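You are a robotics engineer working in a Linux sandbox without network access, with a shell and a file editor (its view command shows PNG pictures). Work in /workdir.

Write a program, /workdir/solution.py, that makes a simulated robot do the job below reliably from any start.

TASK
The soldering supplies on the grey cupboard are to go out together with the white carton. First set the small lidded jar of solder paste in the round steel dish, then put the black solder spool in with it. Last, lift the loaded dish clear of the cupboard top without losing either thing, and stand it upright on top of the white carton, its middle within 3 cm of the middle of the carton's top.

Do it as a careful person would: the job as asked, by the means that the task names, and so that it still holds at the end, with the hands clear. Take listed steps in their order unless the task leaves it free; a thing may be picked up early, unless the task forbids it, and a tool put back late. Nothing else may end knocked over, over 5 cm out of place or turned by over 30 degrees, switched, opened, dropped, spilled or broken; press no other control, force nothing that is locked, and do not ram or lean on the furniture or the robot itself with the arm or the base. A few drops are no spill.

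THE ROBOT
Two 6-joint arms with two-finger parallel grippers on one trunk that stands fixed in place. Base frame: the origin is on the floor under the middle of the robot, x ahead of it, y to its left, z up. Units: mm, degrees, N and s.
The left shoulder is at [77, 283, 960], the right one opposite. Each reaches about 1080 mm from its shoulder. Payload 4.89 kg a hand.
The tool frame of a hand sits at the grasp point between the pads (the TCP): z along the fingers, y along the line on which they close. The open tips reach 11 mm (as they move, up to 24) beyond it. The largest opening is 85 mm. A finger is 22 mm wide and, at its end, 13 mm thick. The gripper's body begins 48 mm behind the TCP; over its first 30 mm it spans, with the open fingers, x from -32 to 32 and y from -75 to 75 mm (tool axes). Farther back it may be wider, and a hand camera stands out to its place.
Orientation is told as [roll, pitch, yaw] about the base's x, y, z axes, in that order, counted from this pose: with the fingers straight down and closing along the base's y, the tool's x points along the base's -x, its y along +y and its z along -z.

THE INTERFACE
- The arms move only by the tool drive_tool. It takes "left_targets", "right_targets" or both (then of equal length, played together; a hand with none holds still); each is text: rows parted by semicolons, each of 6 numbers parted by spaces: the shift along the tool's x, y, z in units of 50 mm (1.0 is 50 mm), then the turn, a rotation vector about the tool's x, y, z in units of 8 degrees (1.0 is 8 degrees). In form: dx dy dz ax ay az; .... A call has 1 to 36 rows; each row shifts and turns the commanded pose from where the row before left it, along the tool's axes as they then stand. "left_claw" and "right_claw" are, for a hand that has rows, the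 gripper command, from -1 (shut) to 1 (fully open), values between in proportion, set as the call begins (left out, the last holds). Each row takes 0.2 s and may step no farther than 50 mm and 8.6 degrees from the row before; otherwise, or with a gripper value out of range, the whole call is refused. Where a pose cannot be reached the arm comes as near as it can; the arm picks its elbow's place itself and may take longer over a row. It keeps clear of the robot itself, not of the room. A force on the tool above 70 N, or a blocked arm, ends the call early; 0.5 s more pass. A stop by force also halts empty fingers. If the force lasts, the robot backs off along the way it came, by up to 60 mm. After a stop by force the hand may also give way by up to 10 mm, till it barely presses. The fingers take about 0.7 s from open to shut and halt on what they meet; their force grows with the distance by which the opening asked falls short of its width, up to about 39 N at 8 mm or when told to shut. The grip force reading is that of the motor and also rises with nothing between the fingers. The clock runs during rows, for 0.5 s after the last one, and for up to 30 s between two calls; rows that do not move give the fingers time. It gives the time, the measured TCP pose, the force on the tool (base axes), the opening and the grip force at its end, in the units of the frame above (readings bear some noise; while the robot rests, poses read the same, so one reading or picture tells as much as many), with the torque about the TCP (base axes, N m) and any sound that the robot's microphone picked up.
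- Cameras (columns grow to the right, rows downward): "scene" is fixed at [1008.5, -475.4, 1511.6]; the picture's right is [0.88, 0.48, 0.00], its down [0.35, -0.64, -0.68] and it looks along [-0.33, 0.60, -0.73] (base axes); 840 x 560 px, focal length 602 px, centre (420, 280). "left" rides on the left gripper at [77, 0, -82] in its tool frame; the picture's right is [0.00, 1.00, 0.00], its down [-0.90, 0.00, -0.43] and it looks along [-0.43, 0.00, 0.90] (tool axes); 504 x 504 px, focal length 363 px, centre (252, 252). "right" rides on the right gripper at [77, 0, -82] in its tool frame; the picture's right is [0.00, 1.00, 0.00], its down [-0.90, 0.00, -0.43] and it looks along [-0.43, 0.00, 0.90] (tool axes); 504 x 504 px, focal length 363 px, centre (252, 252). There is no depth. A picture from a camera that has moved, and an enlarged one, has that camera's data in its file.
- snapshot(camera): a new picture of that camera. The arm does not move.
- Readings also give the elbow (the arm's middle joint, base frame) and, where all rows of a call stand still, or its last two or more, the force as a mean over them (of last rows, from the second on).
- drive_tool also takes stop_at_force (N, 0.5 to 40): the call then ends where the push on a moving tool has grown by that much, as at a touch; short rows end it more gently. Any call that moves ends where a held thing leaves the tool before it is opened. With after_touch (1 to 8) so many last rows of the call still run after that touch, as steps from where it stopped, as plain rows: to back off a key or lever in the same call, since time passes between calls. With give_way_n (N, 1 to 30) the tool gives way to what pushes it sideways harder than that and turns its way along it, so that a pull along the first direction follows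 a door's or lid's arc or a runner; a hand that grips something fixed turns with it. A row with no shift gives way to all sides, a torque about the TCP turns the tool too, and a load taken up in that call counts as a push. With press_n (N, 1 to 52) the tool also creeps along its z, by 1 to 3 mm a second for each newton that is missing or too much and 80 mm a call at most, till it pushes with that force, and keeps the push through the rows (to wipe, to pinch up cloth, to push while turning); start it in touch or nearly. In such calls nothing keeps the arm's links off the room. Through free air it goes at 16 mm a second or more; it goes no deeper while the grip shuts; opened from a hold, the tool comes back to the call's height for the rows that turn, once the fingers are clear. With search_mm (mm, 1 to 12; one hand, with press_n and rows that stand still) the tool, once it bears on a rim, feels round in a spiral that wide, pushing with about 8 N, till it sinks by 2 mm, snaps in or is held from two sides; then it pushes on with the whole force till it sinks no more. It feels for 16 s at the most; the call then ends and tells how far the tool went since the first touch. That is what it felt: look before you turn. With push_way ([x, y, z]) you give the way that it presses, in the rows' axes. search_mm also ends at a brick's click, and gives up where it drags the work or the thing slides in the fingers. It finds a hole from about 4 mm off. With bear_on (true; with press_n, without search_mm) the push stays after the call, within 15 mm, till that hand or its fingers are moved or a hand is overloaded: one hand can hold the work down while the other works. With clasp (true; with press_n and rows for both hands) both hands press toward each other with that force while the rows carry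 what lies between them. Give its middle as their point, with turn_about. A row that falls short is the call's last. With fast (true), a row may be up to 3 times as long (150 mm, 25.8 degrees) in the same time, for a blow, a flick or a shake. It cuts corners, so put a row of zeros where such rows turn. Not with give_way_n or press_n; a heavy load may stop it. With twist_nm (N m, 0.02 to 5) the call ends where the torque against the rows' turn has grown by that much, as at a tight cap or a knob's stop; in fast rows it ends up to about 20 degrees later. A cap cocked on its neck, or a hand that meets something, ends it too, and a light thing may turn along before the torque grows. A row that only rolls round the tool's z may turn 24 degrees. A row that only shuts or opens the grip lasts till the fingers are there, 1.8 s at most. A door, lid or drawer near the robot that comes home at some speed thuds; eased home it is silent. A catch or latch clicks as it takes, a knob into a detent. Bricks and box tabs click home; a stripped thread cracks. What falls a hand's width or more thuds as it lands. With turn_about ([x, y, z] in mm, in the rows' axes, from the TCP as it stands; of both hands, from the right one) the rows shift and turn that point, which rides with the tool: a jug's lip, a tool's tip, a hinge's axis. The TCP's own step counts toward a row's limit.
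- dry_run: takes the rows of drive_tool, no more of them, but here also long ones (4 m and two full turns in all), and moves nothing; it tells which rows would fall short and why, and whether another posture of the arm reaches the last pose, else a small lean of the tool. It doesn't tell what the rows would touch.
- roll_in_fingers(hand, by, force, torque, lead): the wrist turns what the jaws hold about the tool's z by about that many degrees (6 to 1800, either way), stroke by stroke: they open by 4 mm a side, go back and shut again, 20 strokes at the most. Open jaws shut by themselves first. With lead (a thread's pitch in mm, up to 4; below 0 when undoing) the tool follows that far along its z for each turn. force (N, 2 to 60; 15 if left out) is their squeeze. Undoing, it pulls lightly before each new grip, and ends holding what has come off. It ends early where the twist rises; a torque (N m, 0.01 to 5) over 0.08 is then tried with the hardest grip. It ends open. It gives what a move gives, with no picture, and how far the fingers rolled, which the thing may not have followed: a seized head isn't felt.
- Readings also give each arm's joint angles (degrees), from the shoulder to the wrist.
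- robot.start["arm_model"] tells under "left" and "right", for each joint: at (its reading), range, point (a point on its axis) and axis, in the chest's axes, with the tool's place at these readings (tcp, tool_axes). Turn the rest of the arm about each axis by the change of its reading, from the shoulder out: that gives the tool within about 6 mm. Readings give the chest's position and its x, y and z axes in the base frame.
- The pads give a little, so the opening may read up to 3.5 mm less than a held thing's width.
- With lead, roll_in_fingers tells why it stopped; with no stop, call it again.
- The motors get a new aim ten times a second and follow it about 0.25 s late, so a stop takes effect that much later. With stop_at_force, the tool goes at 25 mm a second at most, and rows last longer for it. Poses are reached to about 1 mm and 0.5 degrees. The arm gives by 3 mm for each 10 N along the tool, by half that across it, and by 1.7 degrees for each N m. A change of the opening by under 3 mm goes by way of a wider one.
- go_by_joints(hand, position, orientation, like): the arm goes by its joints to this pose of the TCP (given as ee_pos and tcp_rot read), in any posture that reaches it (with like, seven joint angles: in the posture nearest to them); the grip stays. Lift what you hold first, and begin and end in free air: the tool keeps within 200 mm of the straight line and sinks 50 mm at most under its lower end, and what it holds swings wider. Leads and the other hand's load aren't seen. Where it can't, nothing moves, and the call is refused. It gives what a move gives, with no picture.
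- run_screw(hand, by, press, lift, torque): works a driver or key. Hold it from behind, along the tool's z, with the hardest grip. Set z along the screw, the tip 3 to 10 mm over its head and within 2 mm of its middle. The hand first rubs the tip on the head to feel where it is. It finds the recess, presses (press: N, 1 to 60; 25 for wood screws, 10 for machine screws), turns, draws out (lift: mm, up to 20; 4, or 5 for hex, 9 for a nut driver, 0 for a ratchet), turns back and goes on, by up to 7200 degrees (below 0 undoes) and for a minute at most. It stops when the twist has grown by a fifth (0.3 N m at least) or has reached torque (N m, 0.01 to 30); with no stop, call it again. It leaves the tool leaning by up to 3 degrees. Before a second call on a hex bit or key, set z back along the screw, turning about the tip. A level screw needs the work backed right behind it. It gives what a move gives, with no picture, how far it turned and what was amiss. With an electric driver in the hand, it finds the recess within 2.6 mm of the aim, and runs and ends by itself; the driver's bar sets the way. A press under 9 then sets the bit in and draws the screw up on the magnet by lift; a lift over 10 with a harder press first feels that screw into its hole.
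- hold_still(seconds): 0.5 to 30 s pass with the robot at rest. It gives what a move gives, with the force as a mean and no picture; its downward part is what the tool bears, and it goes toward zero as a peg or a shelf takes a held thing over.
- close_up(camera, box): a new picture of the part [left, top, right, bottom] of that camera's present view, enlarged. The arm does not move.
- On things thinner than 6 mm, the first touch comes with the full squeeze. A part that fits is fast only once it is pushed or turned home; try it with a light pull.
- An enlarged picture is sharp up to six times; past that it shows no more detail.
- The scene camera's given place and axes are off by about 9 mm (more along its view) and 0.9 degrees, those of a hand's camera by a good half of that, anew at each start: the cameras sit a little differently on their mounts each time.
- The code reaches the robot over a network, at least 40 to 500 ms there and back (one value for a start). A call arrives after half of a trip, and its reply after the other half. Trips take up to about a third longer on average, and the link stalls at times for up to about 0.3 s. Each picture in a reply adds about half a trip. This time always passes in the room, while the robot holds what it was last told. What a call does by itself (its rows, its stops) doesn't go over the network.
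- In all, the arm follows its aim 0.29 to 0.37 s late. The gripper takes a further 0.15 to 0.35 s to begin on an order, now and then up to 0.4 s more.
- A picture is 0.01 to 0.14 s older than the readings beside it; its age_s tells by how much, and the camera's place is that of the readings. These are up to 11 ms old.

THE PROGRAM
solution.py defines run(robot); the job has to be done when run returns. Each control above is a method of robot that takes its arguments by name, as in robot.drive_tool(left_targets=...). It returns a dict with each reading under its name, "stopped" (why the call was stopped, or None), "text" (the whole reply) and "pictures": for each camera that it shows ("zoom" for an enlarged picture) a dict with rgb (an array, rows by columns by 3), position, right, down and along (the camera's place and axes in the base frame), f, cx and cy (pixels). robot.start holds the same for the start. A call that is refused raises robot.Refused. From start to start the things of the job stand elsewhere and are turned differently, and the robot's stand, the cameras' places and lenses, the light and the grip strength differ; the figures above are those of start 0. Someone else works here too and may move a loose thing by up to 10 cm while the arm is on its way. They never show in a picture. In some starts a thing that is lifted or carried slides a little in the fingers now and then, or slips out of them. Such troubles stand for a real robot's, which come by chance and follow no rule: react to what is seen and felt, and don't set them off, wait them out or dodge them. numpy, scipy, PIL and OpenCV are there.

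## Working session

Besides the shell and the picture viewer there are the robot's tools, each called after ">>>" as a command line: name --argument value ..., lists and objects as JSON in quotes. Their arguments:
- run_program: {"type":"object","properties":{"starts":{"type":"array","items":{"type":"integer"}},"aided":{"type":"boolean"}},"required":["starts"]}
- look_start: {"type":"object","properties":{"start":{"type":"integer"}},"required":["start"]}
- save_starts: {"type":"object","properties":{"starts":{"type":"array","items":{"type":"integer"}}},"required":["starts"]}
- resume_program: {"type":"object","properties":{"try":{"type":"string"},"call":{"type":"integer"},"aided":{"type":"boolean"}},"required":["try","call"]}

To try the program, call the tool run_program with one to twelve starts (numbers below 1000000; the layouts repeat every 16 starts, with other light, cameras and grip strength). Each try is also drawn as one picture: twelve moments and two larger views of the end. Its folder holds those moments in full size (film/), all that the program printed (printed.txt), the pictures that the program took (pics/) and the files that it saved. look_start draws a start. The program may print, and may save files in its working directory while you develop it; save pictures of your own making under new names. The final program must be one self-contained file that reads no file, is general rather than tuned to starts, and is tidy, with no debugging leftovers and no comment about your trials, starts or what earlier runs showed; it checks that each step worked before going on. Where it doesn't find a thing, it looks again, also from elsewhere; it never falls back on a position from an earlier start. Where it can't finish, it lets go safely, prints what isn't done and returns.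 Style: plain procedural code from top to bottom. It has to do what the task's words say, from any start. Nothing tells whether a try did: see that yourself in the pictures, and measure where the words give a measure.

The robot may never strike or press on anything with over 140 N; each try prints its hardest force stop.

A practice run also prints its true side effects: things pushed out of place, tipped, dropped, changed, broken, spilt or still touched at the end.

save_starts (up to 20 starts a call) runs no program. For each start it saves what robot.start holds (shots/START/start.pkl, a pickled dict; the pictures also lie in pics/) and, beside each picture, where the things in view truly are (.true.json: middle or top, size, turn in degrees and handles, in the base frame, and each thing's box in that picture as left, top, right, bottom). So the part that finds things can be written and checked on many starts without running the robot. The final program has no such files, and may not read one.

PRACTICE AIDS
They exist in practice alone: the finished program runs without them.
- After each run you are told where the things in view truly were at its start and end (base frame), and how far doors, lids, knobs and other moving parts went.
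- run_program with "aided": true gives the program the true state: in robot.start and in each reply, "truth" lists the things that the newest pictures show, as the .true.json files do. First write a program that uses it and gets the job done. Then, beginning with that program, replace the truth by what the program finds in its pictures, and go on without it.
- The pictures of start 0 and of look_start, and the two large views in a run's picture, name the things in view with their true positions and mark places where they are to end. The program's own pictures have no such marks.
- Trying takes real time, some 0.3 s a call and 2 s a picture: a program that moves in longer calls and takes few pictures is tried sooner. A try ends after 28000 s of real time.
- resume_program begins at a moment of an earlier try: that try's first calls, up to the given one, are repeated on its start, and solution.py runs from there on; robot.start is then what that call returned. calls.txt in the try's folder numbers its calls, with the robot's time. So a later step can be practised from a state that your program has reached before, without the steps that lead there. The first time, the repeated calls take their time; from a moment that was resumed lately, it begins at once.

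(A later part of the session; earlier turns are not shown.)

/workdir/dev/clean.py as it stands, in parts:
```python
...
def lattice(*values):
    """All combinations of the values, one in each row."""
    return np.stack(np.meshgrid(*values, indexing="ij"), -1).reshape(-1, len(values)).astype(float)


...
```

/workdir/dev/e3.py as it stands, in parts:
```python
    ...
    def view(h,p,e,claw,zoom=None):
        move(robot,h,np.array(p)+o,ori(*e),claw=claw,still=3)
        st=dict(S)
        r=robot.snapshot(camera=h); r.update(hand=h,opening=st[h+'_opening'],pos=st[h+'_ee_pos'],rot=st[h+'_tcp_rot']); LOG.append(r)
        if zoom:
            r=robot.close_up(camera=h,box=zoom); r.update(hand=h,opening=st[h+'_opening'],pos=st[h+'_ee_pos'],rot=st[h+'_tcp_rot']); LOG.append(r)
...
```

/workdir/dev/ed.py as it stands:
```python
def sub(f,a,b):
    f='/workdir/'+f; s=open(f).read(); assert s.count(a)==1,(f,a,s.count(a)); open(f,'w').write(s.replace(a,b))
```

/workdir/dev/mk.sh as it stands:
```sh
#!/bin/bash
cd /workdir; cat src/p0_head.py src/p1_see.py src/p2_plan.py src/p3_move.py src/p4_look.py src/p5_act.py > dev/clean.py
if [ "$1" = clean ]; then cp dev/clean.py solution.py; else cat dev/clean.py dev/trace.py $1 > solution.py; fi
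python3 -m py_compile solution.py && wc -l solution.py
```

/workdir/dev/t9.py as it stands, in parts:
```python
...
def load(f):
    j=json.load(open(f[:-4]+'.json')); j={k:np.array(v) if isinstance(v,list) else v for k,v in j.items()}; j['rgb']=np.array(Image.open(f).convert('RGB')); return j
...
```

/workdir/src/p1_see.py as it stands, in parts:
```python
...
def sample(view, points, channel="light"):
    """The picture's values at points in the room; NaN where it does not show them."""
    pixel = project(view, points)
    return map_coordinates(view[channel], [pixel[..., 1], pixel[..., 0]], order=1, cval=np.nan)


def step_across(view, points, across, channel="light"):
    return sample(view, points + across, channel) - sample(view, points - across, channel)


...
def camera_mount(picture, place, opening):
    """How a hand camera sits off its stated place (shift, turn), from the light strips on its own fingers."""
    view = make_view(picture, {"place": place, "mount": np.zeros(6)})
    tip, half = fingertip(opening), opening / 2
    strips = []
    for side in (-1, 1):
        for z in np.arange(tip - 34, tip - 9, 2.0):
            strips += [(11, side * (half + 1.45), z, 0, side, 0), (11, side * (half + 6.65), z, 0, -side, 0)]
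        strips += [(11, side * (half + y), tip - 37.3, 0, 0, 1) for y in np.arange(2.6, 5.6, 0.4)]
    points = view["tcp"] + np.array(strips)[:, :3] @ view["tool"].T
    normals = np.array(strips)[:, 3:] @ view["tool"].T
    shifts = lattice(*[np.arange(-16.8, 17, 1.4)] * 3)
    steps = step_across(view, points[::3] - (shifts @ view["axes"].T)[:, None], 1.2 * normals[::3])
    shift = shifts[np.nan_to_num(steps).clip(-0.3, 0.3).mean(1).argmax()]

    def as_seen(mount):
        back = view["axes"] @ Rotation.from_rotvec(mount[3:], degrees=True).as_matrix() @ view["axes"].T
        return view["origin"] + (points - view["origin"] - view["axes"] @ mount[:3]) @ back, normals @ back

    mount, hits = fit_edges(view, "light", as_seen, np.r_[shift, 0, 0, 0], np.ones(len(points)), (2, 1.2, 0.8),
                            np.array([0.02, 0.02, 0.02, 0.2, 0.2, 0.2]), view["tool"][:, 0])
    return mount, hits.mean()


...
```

View /workdir/dev/a.png

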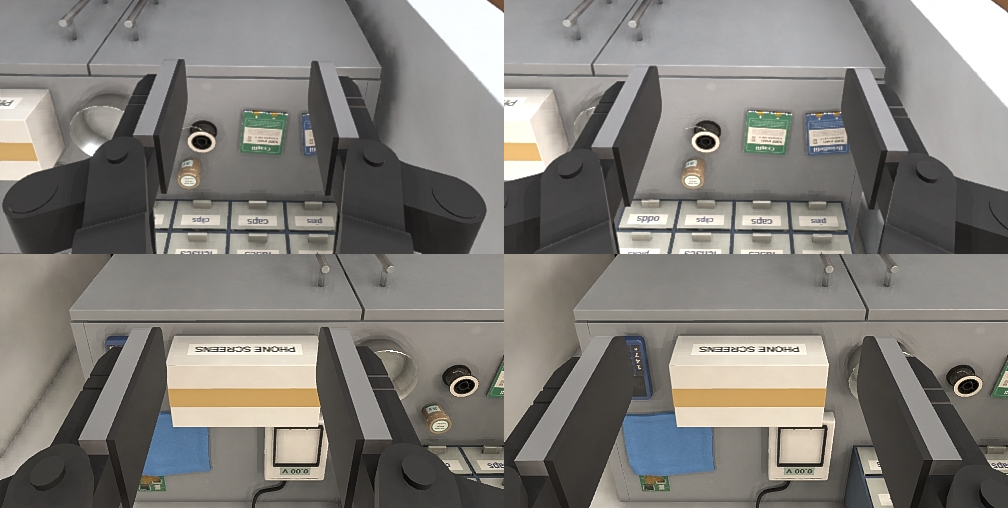

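```bash
cd /workdir; python3 - <<'E'
exec(open('dev/ed.py').read())
sub('src/p1_see.py','''    shifts = lattice(*[np.arange(-16.8, 17, 1.4)] * 3)
    steps = step_across(view, points[::3] - (shifts @ view["axes"].T)[:, None], 1.2 * normals[::3])
    shift = shifts[np.nan_to_num(steps).clip(-0.3, 0.3).mean(1).argmax()]
''','''    inside = view["tcp"] + lattice([11], [-half - 4, half + 4], tip - np.array([7, 21, 35])) @ view["tool"].T
    shifts = lattice(*[np.arange(-span, span + 1, 1.4) for span in (18.2, 18.2, 32.2)])
    moves = (shifts @ view["axes"].T)[:, None]
    steps = np.nan_to_num(step_across(view, points[::3] - moves, 1.2 * normals[::3])).clip(-0.3, 0.3)
    uneven = np.nan_to_num(np.ptp(sample(view, inside - moves), axis=1), nan=0.3).clip(0, 0.3)
    shift = shifts[(steps.mean(1) - uneven / 5).argmax()]
''')
E
dev/mk.sh; cat > dev/t16.py <<'E'
exec(open('dev/t9.py').read().split('for run in')[0])
import time
for run in sorted(glob.glob('runs/01[56]_*')):
    D=pickle.load(open(f'{run}/log.pkl','rb')); out=''
    for r in D['log'][:8]:
        h=r['args']['camera']; p=r['pictures'].get(h)
        if p is None or r['opening']>80: break
        t=time.time(); m,s=camera_mount(p,D['mount'][h]['place'],r['opening']); out+=' %s%.0f d%.1f s%.2f'%(h[0],r['opening'],abs(m-D['mount'][h]['mount'])[:3].max(),s)
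    print(run[5:],out,'%.1fs'%(time.time()-t), m if '71' in run else '')
E
python3 dev/t16.py; python3 - <<'E'
import pickle,numpy as np,cv2
ims=[]
for run,t0,t1 in (('015_start57',256,263),('016_start78',130,139)):
    D=pickle.load(open(f'/workdir/runs/{run}/log.pkl','rb'))
    ims.append(np.hstack([r['pictures']['left']['rgb'] for r in D['log'] if t0<r['time']<t1 and r['call']=='snapshot'][:3]))
cv2.imwrite('/workdir/dev/a.png',cv2.resize(np.vstack(ims)[...,::-1],None,fx=.7,fy=.7,interpolation=cv2.INTER_AREA))
E
```

```text
1103 solution.py
015_start56  l44 d0.2 s0.99 l64 d0.2 s0.99 r44 d0.4 s0.99 r64 d0.3 s1.00 0.5s 
015_start57  l44 d0.2 s0.99 l64 d0.1 s0.99 r44 d0.3 s0.99 r64 d0.3 s1.00 0.5s 
015_start59  l45 d0.2 s1.00 l64 d0.2 s1.00 r44 d0.3 s0.96 r64 d0.3 s1.00 0.5s 
015_start64  l44 d0.2 s0.99 l64 d0.2 s0.99 r44 d0.2 s1.00 r64 d0.2 s1.00 0.7s 
015_start65  l44 d0.2 s0.99 l64 d0.2 s0.99 r44 d0.5 s0.97 r65 d0.5 s1.00 0.9s 
015_start70  l44 d0.3 s0.99 l64 d0.3 s1.00 r44 d0.2 s0.97 r64 d0.2 s0.99 0.6s 
016_start66  l44 d0.2 s0.99 l64 d0.2 s1.00 r44 d0.1 s1.00 r64 d0.2 s1.00 0.5s 
016_start67  l45 d0.2 s0.99 l65 d0.3 s0.97 r44 d0.1 s1.00 r64 d0.1 s1.00 0.5s 
016_start68  l44 d0.4 s0.99 l64 d0.3 s0.99 r44 d1.7 s1.00 r64 d1.7 s1.00 r54 d1.1 s1.00 r34 d1.2 s1.00 0.5s 
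016_start69  l45 d0.4 s0.94 l64 d0.4 s0.99 r44 d0.2 s1.00 r64 d0.2 s0.99 0.4s 
016_start71  l44 d0.2 s1.00 l64 d0.2 s1.00 r44 d4.8 s1.00 r64 d4.8 s0.99 r54 d5.1 s1.00 r34 d5.2 s0.99 r72 d4.7 s0.84 0.3s [ 3.32 -2.72 22.7   0.29  0.1  -0.11]
016_start74  l44 d0.1 s0.99 l64 d0.1 s1.00 r44 d0.3 s0.99 r64 d0.3 s0.99 0.5s 
016_start76  l45 d0.2 s0.99 l64 d0.2 s0.97 r44 d0.4 s0.97 r64 d0.4 s0.99 0.5s 
016_start78  l44 d0.1 s0.99 l64 d0.2 s1.00 r44 d0.1 s0.91 r64 d0.2 s0.90 0.5s 
016_start79  l44 d0.3 s1.00 l64 d0.3 s0.99 r44 d0.1 s0.96 r64 d0.1 s1.00 0.4s 
```

View /workdir/dev/a.png

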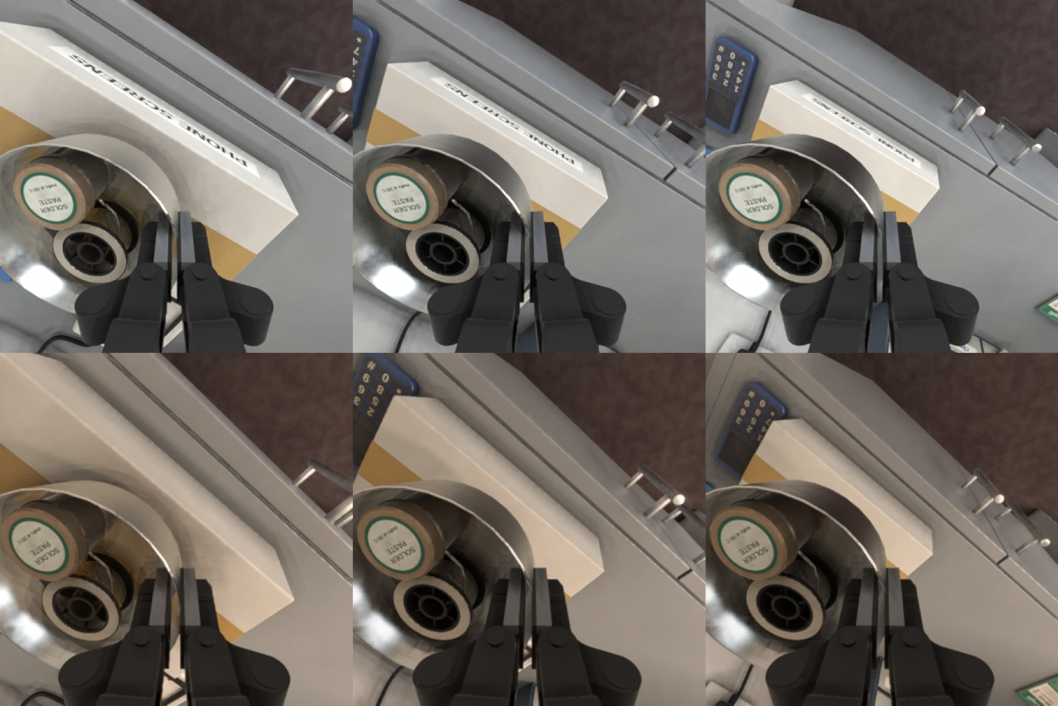

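```bash
cd /workdir && cat src/p0_head.py src/p1_see.py
```

```text
"""Put the solder paste jar and then the solder spool in the steel dish, and stand the dish on the carton.

Lengths are in mm and angles in degrees, in the base frame unless said otherwise.
A hand pose is [x, y, z, yaw, lean, pitch]; with no lean and a negative pitch the fingers point down and ahead.
A thing is a dict with its kind, the middle of its base and, for the spool and the carton, its turn.
"""
import cv2
import numpy as np
from scipy.ndimage import gaussian_filter1d, map_coordinates
from scipy.optimize import least_squares
from scipy.signal import fftconvolve
from scipy.sparse.csgraph import dijkstra
from scipy.spatial.transform import Rotation

# The robot.
SIDE = {"left": 1, "right": -1}
FINGERS_DOWN = np.diag([-1.0, 1.0, -1.0])
CAMERA_AXES = np.array([[0, 1, 0], [-0.9028, 0, -0.4301], [-0.4301, 0, 0.9028]]).T
WIDE_OPEN = 85.0
YAWS = np.arange(-200, 201, 10.0)
UP = np.array([0.0, 0.0, 1.0])

# The fixed furniture. Its x and y count from the cupboard's front left corner, which is found in the pictures.
TOP = 800.0
TOP_DEPTH, TOP_WIDTH = 427.0, 800.0
HANDLE_FRONT = 248.0
FURNITURE = [  # x from, x to, y from, y to, top
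    (0, TOP_DEPTH, -TOP_WIDTH, 0, TOP),  # cupboard
    (-84, 600, 29, 131, 2500),  # partition
    (TOP_DEPTH, 600, -1100, 131, 2500),  # back wall
    (264, TOP_DEPTH, -391, -29, 1058),  # drawer cabinet
    (187, 327, -530, -430, 828),  # charger
] + [(HANDLE_FRONT, 265, y - 13, y + 13, 1030) for y in (-343.5, -254.5, -165.5, -76.5)]  # columns of handles
FURNITURE_LINES = [  # one end, other end, way across
    ((0, -760, TOP), (0, -20, TOP), (1, 0, 0)),
    ((19, -760, TOP), (19, -20, TOP), (1, 0, 0)),
    ((30, 0, TOP), (240, 0, TOP), (0, 1, 0)),
    ((1, -400, 300), (1, -400, 790), (0, 1, 0)),
    ((2, -1, 200), (2, -1, 790), (0, 1, 0)),
    ((-84, 28, 150), (-84, 28, 800), (0, 1, 0)),
] + [((267, y, 810), (267, y, 1000), (0, 1, 0)) for y in (-388, -299, -210, -121, -32)]

VANTAGES = [(130, -350, 0), (130, -560, 0), (140, -140, 20),  # x, y looked at, and the hand's yaw
            (190, -330, -30), (60, -280, 45), (170, -520, 30), (130, -700, 0), (200, -100, 0)]

# The things. A ring is an edge on a thing's top: its radius, and 1 if it is brighter outside, -1 inside, 0 either.
HEIGHT = {"jar": 30.0, "spool": 22.0, "dish": 35.0, "carton": 60.0}
RADIUS = {"jar": 17.5, "spool": 20.5, "dish": 50.0}
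RINGS = {"jar": [(13.03, 1)], "spool": [(14.94, 1), (19.86, -1)], "dish": [(49.9, 0)]}
SHOWS_IN = {"jar": "warmth", "spool": "light", "dish": "light"}
GRIPPED_WIDTH = {"jar": 35.0, "spool": 40.5, "dish": 5.5}
CARTON_HALF = np.array([100.0, 55.0])
TAPE_HALF = 16.5
DISH_FLOOR = 4.0
DISH_INSIDE = 46.4
DISH_FLARE = 8.3
WIRE_END = np.array([[21.2, -8.8, 16.2], [28.8, -5.9, 19.4], [39.3, 0.0, 27.0]])  # sticks out of the spool


# ---------------------------------------------------------------- geometry

def heading(angle):
    """Level unit vectors at these angles from the x axis."""
    angle = np.radians(angle)
    return np.stack([np.cos(angle), np.sin(angle), 0 * angle], -1)


def turned(points, angle):
    """Points turned about the vertical; angle broadcasts against all but their last axis."""
    return points[..., :1] * heading(angle) + points[..., 1:2] * heading(angle + 90.0) + points[..., 2:] * UP


def wrapped(angle):
    return (angle + 180.0) % 360.0 - 180.0


def lattice(*values):
    """All combinations of the values, one in each row."""
    return np.stack(np.meshgrid(*values, indexing="ij"), -1).reshape(-1, len(values)).astype(float)


def tool_axes(poses):
    turn = Rotation.from_euler("ZXY", poses[..., 3:].reshape(-1, 3), degrees=True).as_matrix()
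    return turn.reshape(poses.shape[:-1] + (3, 3)) @ FINGERS_DOWN


def fingertip(opening):
    """How far the tips reach beyond the TCP; they swing on links."""
    return np.sqrt(57.15 ** 2 - (opening / 2 - 6) ** 2) - 33.15


def wire_end(count, start=0.0):
    """Points along the spool's stiff wire end, in the spool's own frame."""
    along = np.linspace(start, 2, count)
    return np.column_stack([np.interp(along, [0, 1, 2], column) for column in WIRE_END.T])


# ---------------------------------------------------------------- reading pictures

def make_view(picture, camera, opening=None):
    """A hand camera's picture as log brightness and colour, with its true place. Given the opening, the fingers are blanked.

    The camera has a stated place in the tool frame, and a mount: how far it truly sits off that (shift, turn).
    """
    mount = camera["mount"]
    stated = Rotation.from_matrix(np.column_stack([picture["right"], picture["down"], picture["along"]])).as_matrix()
    tool = stated @ CAMERA_AXES.T
    rgb = cv2.GaussianBlur(np.asarray(picture["rgb"], np.float32), (0, 0), 0.7) + 12
    view = {
        "origin": picture["position"] + stated @ mount[:3],
        "axes": stated @ Rotation.from_rotvec(mount[3:], degrees=True).as_matrix(),
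        "f": picture["f"],
        "centre": np.array([picture["cx"], picture["cy"]]) - 0.5,
        "tool": tool,
        "tcp": picture["position"] - tool @ camera["place"],
        "light": np.log(rgb.mean(2)),
        "warmth": np.log(rgb[..., 0] / rgb[..., 2]),
    }
    if opening is not None:
        hidden = finger_mask(view, opening)
        view["light"][hidden] = view["warmth"][hidden] = np.nan
    return view


def finger_mask(view, opening):
    """The pixels whose rays pass through the fingers or their links."""
    rows, columns = np.indices(view["light"].shape)
    across = (np.stack([columns, rows], -1) - view["centre"]) / view["f"]
    ray = np.dstack([across, np.ones(rows.shape)]) @ view["axes"].T @ view["tool"]
    eye = (view["origin"] - view["tcp"]) @ view["tool"]
    tip = fingertip(opening)
    inward = np.maximum(-ray[..., 0], 1e-6)
    enters = (eye[0] - 13) / inward
    leaves = np.minimum((eye[0] + 13) / inward, (tip + 1.5 - eye[2]) / ray[..., 2])
    thickness = np.where(eye[2] + enters * ray[..., 2] > tip - 36, 16, 45)
    return ((leaves > enters) & (abs(eye[1] + leaves * ray[..., 1]) > opening / 2 - 1.5)
            & (abs(eye[1] + enters * ray[..., 1]) < opening / 2 + thickness))


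def blank_round(view, kind, base):
    """Blank a round thing out of the view."""
    rim = base + (RADIUS[kind] + 3) * heading(np.arange(0, 360, 10.0))
    outline = project(view, np.vstack([rim - 4 * UP, rim + (HEIGHT[kind] + 3) * UP])).clip(-5000, 5000)
    hidden = cv2.fillConvexPoly(np.zeros(view["light"].shape, np.uint8), cv2.convexHull(outline.astype(np.int32)), 1) > 0
    view["light"][hidden] = view["warmth"][hidden] = np.nan


def project(view, points):
    seen = (points - view["origin"]) @ view["axes"]
    return view["centre"] + view["f"] * seen[..., :2] / np.maximum(seen[..., 2:], 1e-3)


def sample(view, points, channel="light"):
    """The picture's values at points in the room; NaN where it does not show them."""
    pixel = project(view, points)
    return map_coordinates(view[channel], [pixel[..., 1], pixel[..., 0]], order=1, cval=np.nan)


def step_across(view, points, across, channel="light"):
    return sample(view, points + across, channel) - sample(view, points - across, channel)


def fit_edges(view, channel, model, guess, signs, reaches, stiffness, facing=UP):
    """Fit model(values) -> (points, normals), an outline in a plane, to the edges near it.

    Gives the values, and for each point of the outline whether it then lies on an edge.
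    """
    values = np.array(guess, float)
    for reach in reaches:
        points, normals = model(values)
        offsets = np.linspace(-1.3 * reach, 1.3 * reach, 53)
        profile = np.exp(sample(view, points[:, None] + normals[:, None] * offsets[:, None], channel))
        slope = gaussian_filter1d(profile, 1.5, axis=1, order=1)[:, 6:-6]
        best = np.nan_to_num(np.where(signs[:, None] == 0, abs(slope), slope * signs[:, None])).argmax(1)
        good = (best > 0) & (best < slope.shape[1] - 1) & np.isfinite(profile).all(1)
        at, normals = (points + normals * offsets[6 + best][:, None])[good], normals[good]
        edge = project(view, at)
        square = (project(view, at + np.cross(facing, normals)) - edge)[:, ::-1] * [1, -1]
        square /= np.sum(square * (project(view, at + normals) - edge), 1, keepdims=True)

        def misses(values):
            return np.sum((edge - project(view, model(values)[0][good])) * square, 1)

        values = least_squares(lambda v: np.r_[np.arctan(misses(v) * 2.5 / reach) * reach / 2.5, (v - guess) * stiffness],
                               values, max_nfev=20).x
    good[good] = abs(misses(values)) < reaches[-1] / 3
    return values, good


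def camera_mount(picture, place, opening):
    """How a hand camera sits off its stated place (shift, turn), from the light strips on its own fingers."""
    view = make_view(picture, {"place": place, "mount": np.zeros(6)})
    tip, half = fingertip(opening), opening / 2
    strips = []
    for side in (-1, 1):
        for z in np.arange(tip - 34, tip - 9, 2.0):
            strips += [(11, side * (half + 1.45), z, 0, side, 0), (11, side * (half + 6.65), z, 0, -side, 0)]
        strips += [(11, side * (half + y), tip - 37.3, 0, 0, 1) for y in np.arange(2.6, 5.6, 0.4)]
    points = view["tcp"] + np.array(strips)[:, :3] @ view["tool"].T
    normals = np.array(strips)[:, 3:] @ view["tool"].T
    inside = view["tcp"] + lattice([11], [-half - 4, half + 4], tip - np.array([7, 21, 35])) @ view["tool"].T
    shifts = lattice(*[np.arange(-span, span + 1, 1.4) for span in (18.2, 18.2, 32.2)])
    moves = (shifts @ view["axes"].T)[:, None]
    steps = np.nan_to_num(step_across(view, points[::3] - moves, 1.2 * normals[::3])).clip(-0.3, 0.3)
    uneven = np.nan_to_num(np.ptp(sample(view, inside - moves), axis=1), nan=0.3).clip(0, 0.3)
    shift = shifts[(steps.mean(1) - uneven / 5).argmax()]

    def as_seen(mount):
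        back = view["axes"] @ Rotation.from_rotvec(mount[3:], degrees=True).as_matrix() @ view["axes"].T
        return view["origin"] + (points - view["origin"] - view["axes"] @ mount[:3]) @ back, normals @ back

    mount, hits = fit_edges(view, "light", as_seen, np.r_[shift, 0, 0, 0], np.ones(len(points)), (2, 1.2, 0.8),
                            np.array([0.02, 0.02, 0.02, 0.2, 0.2, 0.2]), view["tool"][:, 0])
    return mount, hits.mean()


def find_corner(views, guess, spans, step):
    """The cupboard's front left corner near the guess, where the furniture's lines fit best; and how well they fit."""
    points = np.concatenate([np.linspace(start, end, 14) for start, end, _ in FURNITURE_LINES])
    across = (2.5 + 0.7 * step) * np.repeat([way for _, _, way in FURNITURE_LINES], 14, axis=0)
    corners = guess + lattice(*[np.arange(-span, span + 1, step) for span in spans], [0])
    score = 0
    for view in views:
        before, on, after = (sample(view, corners[:, None] + points + across * k) for k in (-1, 0, 1))
        score = score + np.nan_to_num(abs(on - before) + abs(on - after)).clip(0, 0.35).mean(1)
    return corners[score.argmax()], score.max() / len(views)


def plan_view(view, corner, height, step, channel="light"):
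    """The picture as it would look from straight above, true for whatever is at this height; and its places."""
    xs, ys = np.arange(-50, 330, step), np.arange(-TOP_WIDTH - 20, 30, step)
    places = (corner + lattice(xs, ys, [height])).reshape(len(xs), len(ys), 3)
    return sample(view, places, channel), places


def spot_round(view, corner, kind, base):
    """Where a round thing most likely stands at this height, and how well its rings match there (0 to 1)."""
    picture, places = plan_view(view, corner, base + HEIGHT[kind], 1.0, SHOWS_IN[kind])
    down, right = np.gradient(picture)
    slope = np.nan_to_num(down + 1j * right)
    slope /= np.hypot(abs(slope), 0.008 if kind == "dish" else 0.04)
    rows, columns = np.mgrid[-54:55, -54:55]
    outward = rows + 1j * columns
    score = 0
    for radius, sign in RINGS[kind]:
        power = 1 if sign else 2
        ring = np.exp(-0.5 * ((abs(outward) - radius) / (0.6 * power)) ** 2)
        pattern = (sign or 1) * ring * np.exp(-1j * power * np.angle(outward)) / ring.sum()
        score = score + fftconvolve(slope ** power, pattern[::-1, ::-1], "same").real / len(RINGS[kind])
    best = np.unravel_index(score.argmax(), score.shape)
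    return places[best] - HEIGHT[kind] * UP, score[best]


def measure_round(view, kind, base, reach, height_stiffness=1.0):
    """The middle of a round thing's base, from the rings on its top near the guess; and the share of them seen."""
    outward = np.tile(heading(np.arange(0, 360, 5.0)), (len(RINGS[kind]), 1))
    radii, signs = np.repeat(np.array(RINGS[kind]), 72, axis=0).T
    base, hits = fit_edges(view, SHOWS_IN[kind], lambda at: (at + HEIGHT[kind] * UP + radii[:, None] * outward, outward),
                           base, signs, (reach, reach, (reach + 1) / 2, 1, 1), np.array([0.01, 0.01, height_stiffness]))
    return base, hits.mean()


def wire_evidence(view, base):
    """For each turn of the spool, in steps of a degree, how much its wire end shows as a thin line in the view."""
    wire = wire_end(24, 0.3)
    turns = np.arange(360.0)[:, None]
    points = base + turned(wire, turns)
    across = np.cross(turned(np.gradient(wire, axis=0), turns), points - view["origin"])
    across /= np.linalg.norm(across, axis=-1, keepdims=True)
    light = sample(view, points[..., None, :] + across[..., None, :] * np.linspace(-1.8, 1.8, 13)[:, None])
    before, on, after = light[..., :-6], light[..., 3:-3], light[..., 6:]
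    ridge = np.maximum(np.minimum(on - before, on - after), np.minimum(before - on, after - on))
    ridge = np.nan_to_num(ridge).clip(0, 0.15)
    return np.stack(np.split(ridge, 3, axis=1)).mean(2).max(-1).mean(0)


def find_carton(view, corner):
    """The carton, by the orange tape that runs along the middle of its top; None unless an end of it is plain."""
    height = TOP + HEIGHT["carton"]
    warmth, places = plan_view(view, corner, height, 4.0, "warmth")
    orange = np.nan_to_num(4 * (warmth - np.nanmedian(warmth)) - 1).clip(-0.5, 1)
    around = lattice(*[np.arange(-128, 129, 4)] * 2, [0]).reshape(65, 65, 3)
    options = []
    for turn in np.arange(0, 180, 3.0):
        along, across = abs(np.moveaxis(turned(around, -turn), -1, 0)[:2])
        on_tape = (along < CARTON_HALF[0]) & (across < TAPE_HALF)
        beside = (along < CARTON_HALF[0] + 16) & (across < CARTON_HALF[1]) & ~on_tape
        score = fftconvolve(orange, on_tape, "same") - fftconvolve(orange.clip(0, 1), beside, "same")
        options.append((score.max(), *places.reshape(-1, 3)[score.argmax(), :2], turn))
    sides = [(x, side * TAPE_HALF, 0, 0, side, 0) for x in np.linspace(-96, 96, 30) for side in (-1, 1)]
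    ends = [(side * CARTON_HALF[0], y, 0, side, 0, 0) for y in np.linspace(-12, 12, 15) for side in (-1, 1)]
    outline = np.array(sides + ends, float)
    (x, y, turn), hits = fit_edges(
        view, "warmth", lambda v: ([v[0], v[1], height] + turned(outline[:, :3], v[2]), turned(outline[:, 3:], v[2])),
        max(options)[1:], -np.ones(len(outline)), (12, 6, 3), np.full(3, 0.02))
    if hits[:len(sides)].sum() < 5 or hits[len(sides):].reshape(-1, 2).sum(0).max() < 8:
        return None
    return {"kind": "carton", "base": np.array([x, y, TOP]), "turn": turn}


def bare_places(view, corner):
    """Places on the cupboard top where the view shows nothing but its plain grey for 28 mm around."""
    light, places = plan_view(view, corner, TOP, 2.0)
    warmth = plan_view(view, corner, TOP, 2.0, "warmth")[0]
    inward = places[..., 0] - corner[0]
    on_top = (inward > 20) & (inward < HANDLE_FRONT - 25) & (abs(places[..., 1] - corner[1] + TOP_WIDTH / 2) < 380)
    plain = on_top & (np.hypot(*np.gradient(light)) < 0.06) & (abs(warmth - np.nanmedian(warmth)) < 0.15)
    free = 2 * cv2.distanceTransform(plain.astype(np.uint8), cv2.DIST_L2, 5)
    return places[::8, ::8][free[::8, ::8] > 28]
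```

```bash
cd /workdir && cat src/p2_plan.py src/p3_move.py
```

```text
# ---------------------------------------------------------------- clearance

def hand_balls(opening):
    """The gripper, its camera and the wrist as balls (x, y, z, radius) in the tool frame."""
    tip, half = fingertip(opening), opening / 2
    one_side = np.vstack([
        lattice([-11, 11], half + np.array([0, 6.5, 13]), tip - np.array([0, 6, 12, 19, 26, 34, 42]), [0]),
        lattice([-5.5, 0, 5.5], half + np.array([0, 6.5, 13]), [tip], [0]),
        lattice([0], [half, half + 13], tip - np.array([10, 20, 30]), [0]),
        lattice([-14, 14], [half + 18, half + 31], [tip - 42, tip - 58], [1]),
        lattice([-19, 19], [62, 76], [-35, -65, -95], [3]),
        lattice([-32, 32], [12, 38], [-48, -78], [3]),
        lattice([-54], [15], [-70, -107], [3]),
    ])
    middle = [(80, 0, -85, 26), (52, 0, -100, 22), (0, 0, -110, 44), (0, 0, -150, 48), (0, 0, -195, 52), (0, 0, -242, 68)]
    return np.vstack([one_side, one_side * [1, -1, 1, 1], middle])


def arm_balls(hand, poses):
    """The wrist housings and the forearm as balls for each pose, and how much reach and joint range are left."""
    side = SIDE[hand]
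    shoulder = np.array([60.0, 420.0 * side, 960.0])
    fingers = tool_axes(poses)[..., 2]
    wrist = poses[..., :3] - 242 * fingers - shoulder
    swing = np.degrees(np.arctan2(wrist[..., 1], wrist[..., 0])
                       + side * np.arcsin(134 / np.maximum(np.hypot(wrist[..., 0], wrist[..., 1]), 134)))
    ahead, left = heading(swing), heading(swing + 90)
    link = np.cross(fingers, left)
    knuckle = wrist - 100 * link / np.linalg.norm(link, axis=-1, keepdims=True)
    forearm_end = knuckle + 127 * side * left
    out, high = np.sum(forearm_end * ahead, -1), forearm_end[..., 2]
    stretch = np.hypot(out, high)
    rise = np.arctan2(high, out) + np.arccos(np.clip((425 ** 2 + stretch ** 2 - 392 ** 2) / (850 * stretch), -1, 1))
    elbow = 425 * (np.cos(rise)[..., None] * ahead + np.sin(rise)[..., None] * UP)
    centres = [knuckle, forearm_end] + [forearm_end + share * (elbow - forearm_end) for share in (0.2, 0.45, 0.7, 1)]
    centres = shoulder + np.stack(centres, -2)
    radii = np.broadcast_to(np.array([[68], [85], [70], [65], [65], [80]]), centres.shape[:-1] + (1,))
    spare = np.min([(806 - stretch) / 2, stretch - 230, 166 - abs(poses[..., 3] - swing),
                    100 * (0.75 - abs(np.sum(fingers * left, -1)))], axis=0)
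    return np.concatenate([centres, radii], -1), spare


def outline_balls(thing, lift):
    """A thing's lower outline as balls, raised by lift."""
    if thing["kind"] == "jar":
        rings = [(15.5, lift), (RADIUS["jar"], 21 + min(lift, 0))]
    else:
        rings = [(RADIUS[thing["kind"]], lift)]
    balls = [np.c_[radius * heading(np.arange(0, 360, 20.0)) + z * UP, np.zeros(18)] for radius, z in rings]
    if thing["kind"] == "spool":
        balls.append(np.c_[turned(wire_end(5) + min(lift, 0) * UP, thing["turn"]), np.full(5, 2.0)])
    return np.vstack(balls) + np.r_[thing["base"], 0]


def obstacles(corner, things):
    """The furniture and these things as upright prisms: x, y, turn, half length, half width, rounding, top, margin."""
    prisms = [(corner[0] + (x0 + x1) / 2, corner[1] + (y0 + y1) / 2, 0, (x1 - x0) / 2, (y1 - y0) / 2, 0, top, 3)
              for x0, x1, y0, y1, top in FURNITURE]
    dish = None
    for thing in things:
        kind, (x, y, z) = thing["kind"], thing["base"]
        if kind == "dish":
            dish = thing["base"]
        elif kind == "carton":
            prisms.append((x, y, thing["turn"], *CARTON_HALF, 0, z + HEIGHT[kind], 3))
        else:
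            prisms.append((x, y, 0, 0, 0, RADIUS[kind], z + HEIGHT[kind], 1.5))
        if kind == "spool":
            prisms += [(px, py, 0, 0, 0, 3, pz + 2, 0.5) for px, py, pz in thing["base"] + turned(wire_end(4), thing["turn"])]
    return np.array(prisms, float), dish


def beyond(sideways, above):
    """Signed distance from a prism, given the distances from its side and its top."""
    return np.where((sideways > 0) & (above > 0), np.hypot(sideways, above), np.maximum(sideways, above))


def slack_of(balls, middle, room):
    """For each set of balls, the room left to each obstacle. The dish is hollow for sets whose middle lies over it."""
    prisms, dish = room
    slack = []
    for x, y, turn, length, width, rounding, top, margin in prisms:
        cos, sin = heading(turn)[:2]
        dx, dy = balls[..., 0] - x, balls[..., 1] - y
        sideways = beyond(abs(dx * cos + dy * sin) - length, abs(dy * cos - dx * sin) - width) - rounding
        slack.append((beyond(sideways, balls[..., 2] - top) - balls[..., 3]).min(-1) - margin)
    if dish is not None:
        out = np.hypot(balls[..., 0] - dish[0], balls[..., 1] - dish[1])
        above = balls[..., 2] - dish[2] - HEIGHT["dish"]
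        wall = DISH_INSIDE + np.minimum(above, 0) * np.tan(np.radians(DISH_FLARE))
        inside = np.linalg.norm((middle - dish)[..., :2], axis=-1)[..., None] < 35
        sideways = np.where(inside, wall - out, out - RADIUS["dish"] - 1.5)
        slack.append((beyond(sideways, above) - balls[..., 3]).min(-1))
    return np.stack(slack, -1)


def hand_slack(hand, poses, balls, room):
    """For each pose, the room that the hand's balls and the arm have to each obstacle, and the arm's spare reach."""
    arm, spare = arm_balls(hand, poses)
    centres = poses[:, None, :3] + balls[:, :3] @ tool_axes(poses).transpose(0, 2, 1)
    placed = np.concatenate([centres, np.broadcast_to(balls[:, 3:], centres.shape[:2] + (1,))], -1)
    return np.c_[slack_of(np.concatenate([placed, arm], 1), poses[:, :3], room), spare]


def risk(slack):
    """A cost that grows as things come close, and is infinite where they meet."""
    near = slack.clip(0, None)
    return np.where(slack.min(-1) < 0, np.inf, (np.exp(-near / 4) + np.exp(-near)).sum(-1))


def between(start, end, step):
    """The poses that lead from start to end in steps of at most so many mm and a fifth as many degrees."""
    count = int(max(np.linalg.norm((end - start)[:3]), 5 * abs(end - start)[3:].sum()) / step) + 1
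    return np.linspace(start, end, count + 1)[1:]


def find_route(hand, start, goal, balls, room):
    """The waypoints of a short clear way, through places higher up and drawn back if need be; None if there is none."""
    ends = np.array([start, goal])
    at_ends = hand_slack(hand, ends, balls, room)

    def clear(poses):
        # It may be as tight as at an end only near that end.
        apart = np.linalg.norm(poses[:, None, :3] - ends[:, :3], axis=-1)
        needed = np.minimum((at_ends + apart[..., None] / 12).min(1), 4) - 0.5
        return (hand_slack(hand, poses, balls, room) >= needed).all(1)

    if clear(between(start, goal, 10)).all():
        return [goal]
    detours = lattice([0, -40, -130], [0, -90, 90], [0, 30, 100])
    nodes = np.array([np.r_[place[:3] + detour, angles[3:]] for detour in detours for place in ends for angles in ends])
    nodes = np.vstack([ends, nodes[clear(nodes)]])
    lengths = 40 + np.linalg.norm((nodes[:, None] - nodes) * [1, 1, 1, 2, 2, 2], axis=-1)
    checked = set()
    for _ in range(250):
        onward = dijkstra(lengths, indices=1, return_predecessors=True)[1]
        if onward[0] < 0:
            break
        path = [0]
        while path[-1] != 1:
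            path.append(onward[path[-1]])
        for a, b in set(zip(path, path[1:])) - checked:
            checked.add((a, b))
            if not clear(between(nodes[a], nodes[b], 12)).all():
                lengths[a, b] = lengths[b, a] = np.inf
        if np.isfinite(lengths[path[:-1], path[1:]]).all():
            return list(nodes[path[1:]])
    return None


# ---------------------------------------------------------------- choosing grips and places

def grips_for(kind):
    """The ways to hold a thing. 'held' leads from the TCP to the thing's base when the hand's yaw is 0."""
    width = GRIPPED_WIDTH[kind]
    tip = fingertip(width)
    holds = []
    for pitch in range(-50, 41, 10):
        if kind == "dish":
            # One finger is inside and one outside, and both lean with the wall, so that the dish stays level.
            for side in (1, -1):
                axes = tool_axes(np.array([0, 0, 0, 0, -side * DISH_FLARE, pitch]))
                holds.append((-side * DISH_FLARE, pitch, axes @ [0, 0, tip - 11] - [0, side * 46.2, 24], 0))
        else:
            # Off the middle of the pads, the thing can stand nearer to the dish's wall.
            axes = tool_axes(np.array([0, 0, 0, 0, 0, pitch]))
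            level, above_base = HEIGHT[kind] - 4, {"jar": 10.0, "spool": 7.5}[kind]
            lowest = tip * axes[2, 2] - 11 * abs(axes[2, 0])
            for shift in (-5.5, 0, 5.5):
                depth = (level - above_base + lowest - axes[2, 0] * shift) / axes[2, 2]
                holds.append((0, pitch, axes @ [shift, 0, depth] - level * UP, abs(shift) / 15))
    return [{"hand": hand, "lean": lean, "pitch": pitch, "held": held, "opening": width + play,
             "cost": cost + (abs(pitch + 5) / 25) ** 2 + 1.5 * (play < 10)}
            for hand in SIDE for lean, pitch, held, cost in holds for play in (13, 7)]


def holding_poses(grip, bases, yaws):
    """The hand's poses when the thing in this grip stands at these bases."""
    ones = np.ones(len(yaws))
    return np.c_[bases - turned(grip["held"], yaws), yaws, grip["lean"] * ones, grip["pitch"] * ones]


def pose_costs(hand, poses, balls, room):
    costs = np.full(len(poses), np.inf)
    within = arm_balls(hand, poses)[1] >= 0
    if within.any():
        costs[within] = risk(hand_slack(hand, poses[within], balls, room)) + (poses[within, 3] / 110) ** 2
    return costs


def carried_with(job, kind):
    """The kinds of the things that go along when this one is lifted."""
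    return [kind] + [other for other in ("jar", "spool") if kind == "dish" and in_dish(job, other)]


def in_dish(job, kind):
    offset = job["things"][kind]["base"] - job["things"]["dish"]["base"]
    return np.hypot(offset[0], offset[1]) < 32 and -2 < offset[2] < 12


def dish_spots(job, kind):
    """Spots (x, y, z, hand's yaw, cost) at the dish's side, where the fingers fit in along its wall.

    The jar had best stand at the near side, which leaves the far side to the spool and the left rim to the fingers.
    """
    yaw, side, out = lattice(YAWS, [-1, 1], {"jar": [23, 24.5], "spool": [15, 16.5, 18]}[kind]).T
    bases = job["things"]["dish"]["base"] + DISH_FLOOR * UP + (side * out)[:, None] * heading(yaw)
    cost = 3 * (1 + side * heading(yaw + 10)[:, 0]) + (24.5 - out) / 2 if kind == "jar" else 0 * yaw
    return np.c_[bases, yaw, cost]


def table_spots(job, kind):
    """Spots on the cupboard top that have room around them and are near the dish."""
    base = job["things"][kind]["base"]
    places = np.vstack([job["bare"], base]) if abs(base[2] - TOP) < 2 else job["bare"]
    space = slack_of(np.c_[places + 10 * UP, np.zeros(len(places))][:, None], places, room_without(job, kind))
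    way = np.linalg.norm(places - base, axis=1) + 2 * np.linalg.norm(places - job["things"]["dish"]["base"], axis=1)
    cost = (way - way.min()) / 150 + np.exp(3 - space[:, 1:].min(1) / 25)
    best = np.argsort(cost)[:8]
    index, yaw = lattice(best, YAWS).T
    return np.c_[places[index.astype(int)], yaw, cost[index.astype(int)]]


def carton_spots(job, kind):
    top = job["things"]["carton"]["base"] + HEIGHT["carton"] * UP
    return np.c_[np.tile(top, (len(YAWS), 1)), YAWS, 0 * YAWS]


def entry_over(job, kind, bases):
    """From where a thing is lowered to these bases. The spool comes down along the dish's wall, wide of the jar's lid."""
    out = (bases - job["things"]["dish"]["base"]) * [1, 1, 0]
    outward = (22 / np.linalg.norm(out, axis=-1, keepdims=True).clip(1, 22) - 1) * out
    return bases + (12 if kind == "dish" else 42) * UP + (kind == "spool") * outward


def plan_move(job, kind, spots_for, grip=None):
    """The best way to take a thing to one of its spots: its cost, the grip with the yaw to take it at, and the spot.

    Given a grip, the thing is already held in it. The cost is infinite if there is no clear way.
    """
    thing, spots = job["things"][kind], spots_for(job, kind)
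    here, there = room_without(job, *[kind] * (kind == "dish")), room_without(job, *carried_with(job, kind))
    turns = np.arange(0, 360, 5.0) if kind == "spool" else np.zeros(1)
    outlines = np.array([outline_balls({"kind": kind, "base": np.zeros(3), "turn": turn}, 6) for turn in turns])
    fits = risk(slack_of(outlines + np.c_[spots[:, :3], 0 * spots[:, 3]][:, None, None], spots[:, None, :3], there))
    if kind == "spool" and spots_for is table_spots:
        # Set aside, the spool should lie as it will in the dish: its wire end in the gap beside the jar.
        away = job["things"]["dish"]["base"] - job["things"]["jar"]["base"]
        fits = fits + abs(wrapped(turns - np.degrees(np.arctan2(away[1], away[0])) + 150)).clip(50, None) / 12 - 50 / 12
    usable = np.isfinite(fits).any(1)
    spots, fits = spots[usable], fits[usable]
    best = (np.inf, None, None)
    caught = kind == "spool" and not grip and slack_of(outline_balls(thing, 6), thing["base"], obstacles(job["corner"], [])).min() < -3
    if caught or not len(spots):
        return best
    for option in [grip] if grip else grips_for(kind):
        hand, shut = option["hand"], GRIPPED_WIDTH[kind]
        if grip:
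            yaws, taking = np.array([grip["yaw"]]), np.zeros(1)
        else:
            balls = np.vstack([hand_balls(option["opening"]), hand_balls(shut + 5)])
            yaws = YAWS
            taking = pose_costs(hand, holding_poses(option, thing["base"], yaws), balls, here)
            for base, failed in job["tried"]:
                if (hand, option["pitch"]) == (failed["hand"], failed["pitch"]) and np.linalg.norm(base - thing["base"]) < 8:
                    taking += 3 * (abs(yaws - failed["yaw"]) < 35)
        if taking.min() + option["cost"] >= best[0]:
            continue
        putting = np.maximum(*(pose_costs(hand, holding_poses(option, bases, spots[:, 3]), hand_balls(shut + 2), there)
                               for bases in (spots[:, :3], entry_over(job, kind, spots[:, :3]))))
        swing = spots[:, 3] - yaws[:, None]
        ends_turned = np.rint((thing["turn"] + swing) / 5).astype(int) % len(turns)
        costs = (option["cost"] + (hand != job["busy"]) + taking[:, None] + putting + spots[:, 4]
                 + fits[np.arange(len(spots)), ends_turned] + abs(swing) / 200)
        if costs.min() < best[0]:
            take, put = np.unravel_index(costs.argmin(), costs.shape)
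            best = (costs.min(), dict(option, yaw=yaws[take]), spots[put])
    return best


def plan_drag(job, kind):
    """How to draw a thing out of a tight place with a fingertip on its top: the cost, the hand, its first pose and the way."""
    thing, room = job["things"][kind], room_without(job, kind)
    ways = 45 * heading(np.arange(90, 291, 10.0))
    path = np.linspace(0, 1, 6)[:, None] * ways[:, None]
    slack = slack_of(outline_balls(thing, 6) + np.pad(path, ((0, 0), (0, 0), (0, 1)))[:, :, None], thing["base"] + path, room)
    free = (slack >= np.minimum(slack[:, :1], 0) - 1).all((1, 2)) & (thing["base"][0] + ways[:, 0] > job["corner"][0] + 35)
    to_bare = np.linalg.norm(thing["base"] + ways[:, None] - job["bare"], axis=-1).min(1, initial=60)
    costs = np.where(free, np.exp(-slack[:, -1, 1:] / 40).sum(1) + to_bare / 100, np.inf)
    way = ways[costs.argmin()]
    angles = lattice(np.arange(-45, 91, 15), [0], [-30, -40, -50])
    poses = np.c_[np.zeros((len(angles), 3)), angles]
    contact = thing["base"] + HEIGHT[kind] * UP - 3 * heading(angles[:, 0])
    poses[:, :3] = contact - tool_axes(poses) @ [11, 0, fingertip(4)]
    options = []
    for hand in SIDE:
        cost = sum(pose_costs(hand, poses + np.r_[k * way, 0, 0, 0], hand_balls(4), room) for k in (0, 0.5, 1))
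        options.append((cost.min() + costs.min() + (hand != job["busy"]), hand, cost.argmin()))
    cost, hand, index = min(options)
    return cost, hand, poses[index], way

# ---------------------------------------------------------------- moving

def measured_pose(job, hand):
    readings = job["readings"]
    turn = Rotation.from_euler("xyz", readings[hand + "_tcp_rot"], degrees=True)
    return np.r_[readings[hand + "_ee_pos"], turn.as_euler("ZXY", degrees=True)]


def opening_of(job, hand):
    return job["readings"][hand + "_opening"]


def drive(job, hand, poses, **options):
    """Take the hand through these poses, one to a row. Gives the reason if it was stopped on the way."""
    for first in range(0, len(poses), 36):
        chain = np.vstack([job["aim"][hand], poses[first:first + 36]])
        axes = tool_axes(chain)
        shifts = np.einsum("nji,nj->ni", axes[:-1], np.diff(chain[:, :3], axis=0)) / 50
        turns = Rotation.from_matrix(axes[:-1].transpose(0, 2, 1) @ axes[1:]).as_rotvec(degrees=True) / 8
        rows = "; ".join(" ".join(f"{value:.5f}" for value in row) for row in np.c_[shifts, turns])
        job["readings"] = job["robot"].drive_tool(**{hand + "_targets": rows}, **options)
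        job["aim"][hand] = chain[-1]
        if job["readings"]["stopped"]:
            now = measured_pose(job, hand)
            job["aim"][hand] = np.r_[now[:3], chain[-1, 3] + wrapped(now[3] - chain[-1, 3]), now[4:]]
            return job["readings"]["stopped"]
    return None


def move(job, hand, goal, step, **options):
    return drive(job, hand, between(job["aim"][hand], goal, step), **options)


def set_opening(job, hand, opening):
    drive(job, hand, job["aim"][hand][None], **{hand + "_claw": 2 * opening / WIDE_OPEN - 1})


def raised(pose, by):
    """The pose moved up, along its lean."""
    way = UP + np.tan(np.radians(pose[4])) * heading(pose[3] - 90)
    return np.r_[pose[:3] + by * way, pose[3:]]


def settle(job, hand, pose):
    """Move the last bit to the pose, making up for the arm's offset. Gives that offset."""
    offset = np.zeros(6)
    for _ in range(3):
        offset[:3] = (job["aim"][hand] - measured_pose(job, hand))[:3]
        if np.linalg.norm((pose - measured_pose(job, hand))[:3]) < 0.6:
            break
        move(job, hand, pose + offset, 8)
    return offset


def travel(job, hand, goal, balls, room, step):
    """Go to the goal by a clear route. Tells whether the hand got there."""
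    route = find_route(hand, job["aim"][hand], goal, balls, room)
    if route is None:
        return False
    for waypoint in route:
        if abs(waypoint - job["aim"][hand]).max() > 0.1 and move(job, hand, waypoint, step):
            return False
    return True


def room_without(job, *kinds):
    return obstacles(job["corner"], [thing for kind, thing in job["things"].items() if kind not in kinds])


def park(job, hand):
    """Draw the hand back to the robot, out of the way of the other one."""
    goal = np.array([340.0, 250.0 * SIDE[hand], 1080.0, 0, 0, 0])
    return travel(job, hand, goal, hand_balls(opening_of(job, hand)), room_without(job), 36)


def bring(job, hand, goal, opening):
    """Park the other hand, and take this one, empty, to the goal with this opening."""
    other = "left" if hand == "right" else "right"
    if opening < opening_of(job, hand) - 1.5:
        set_opening(job, hand, opening)
    if not (park(job, other) and travel(job, hand, goal, hand_balls(opening_of(job, hand)), room_without(job), 36)):
        return False
    if opening > opening_of(job, hand) + 1.5:
        set_opening(job, hand, opening)
    return True
```

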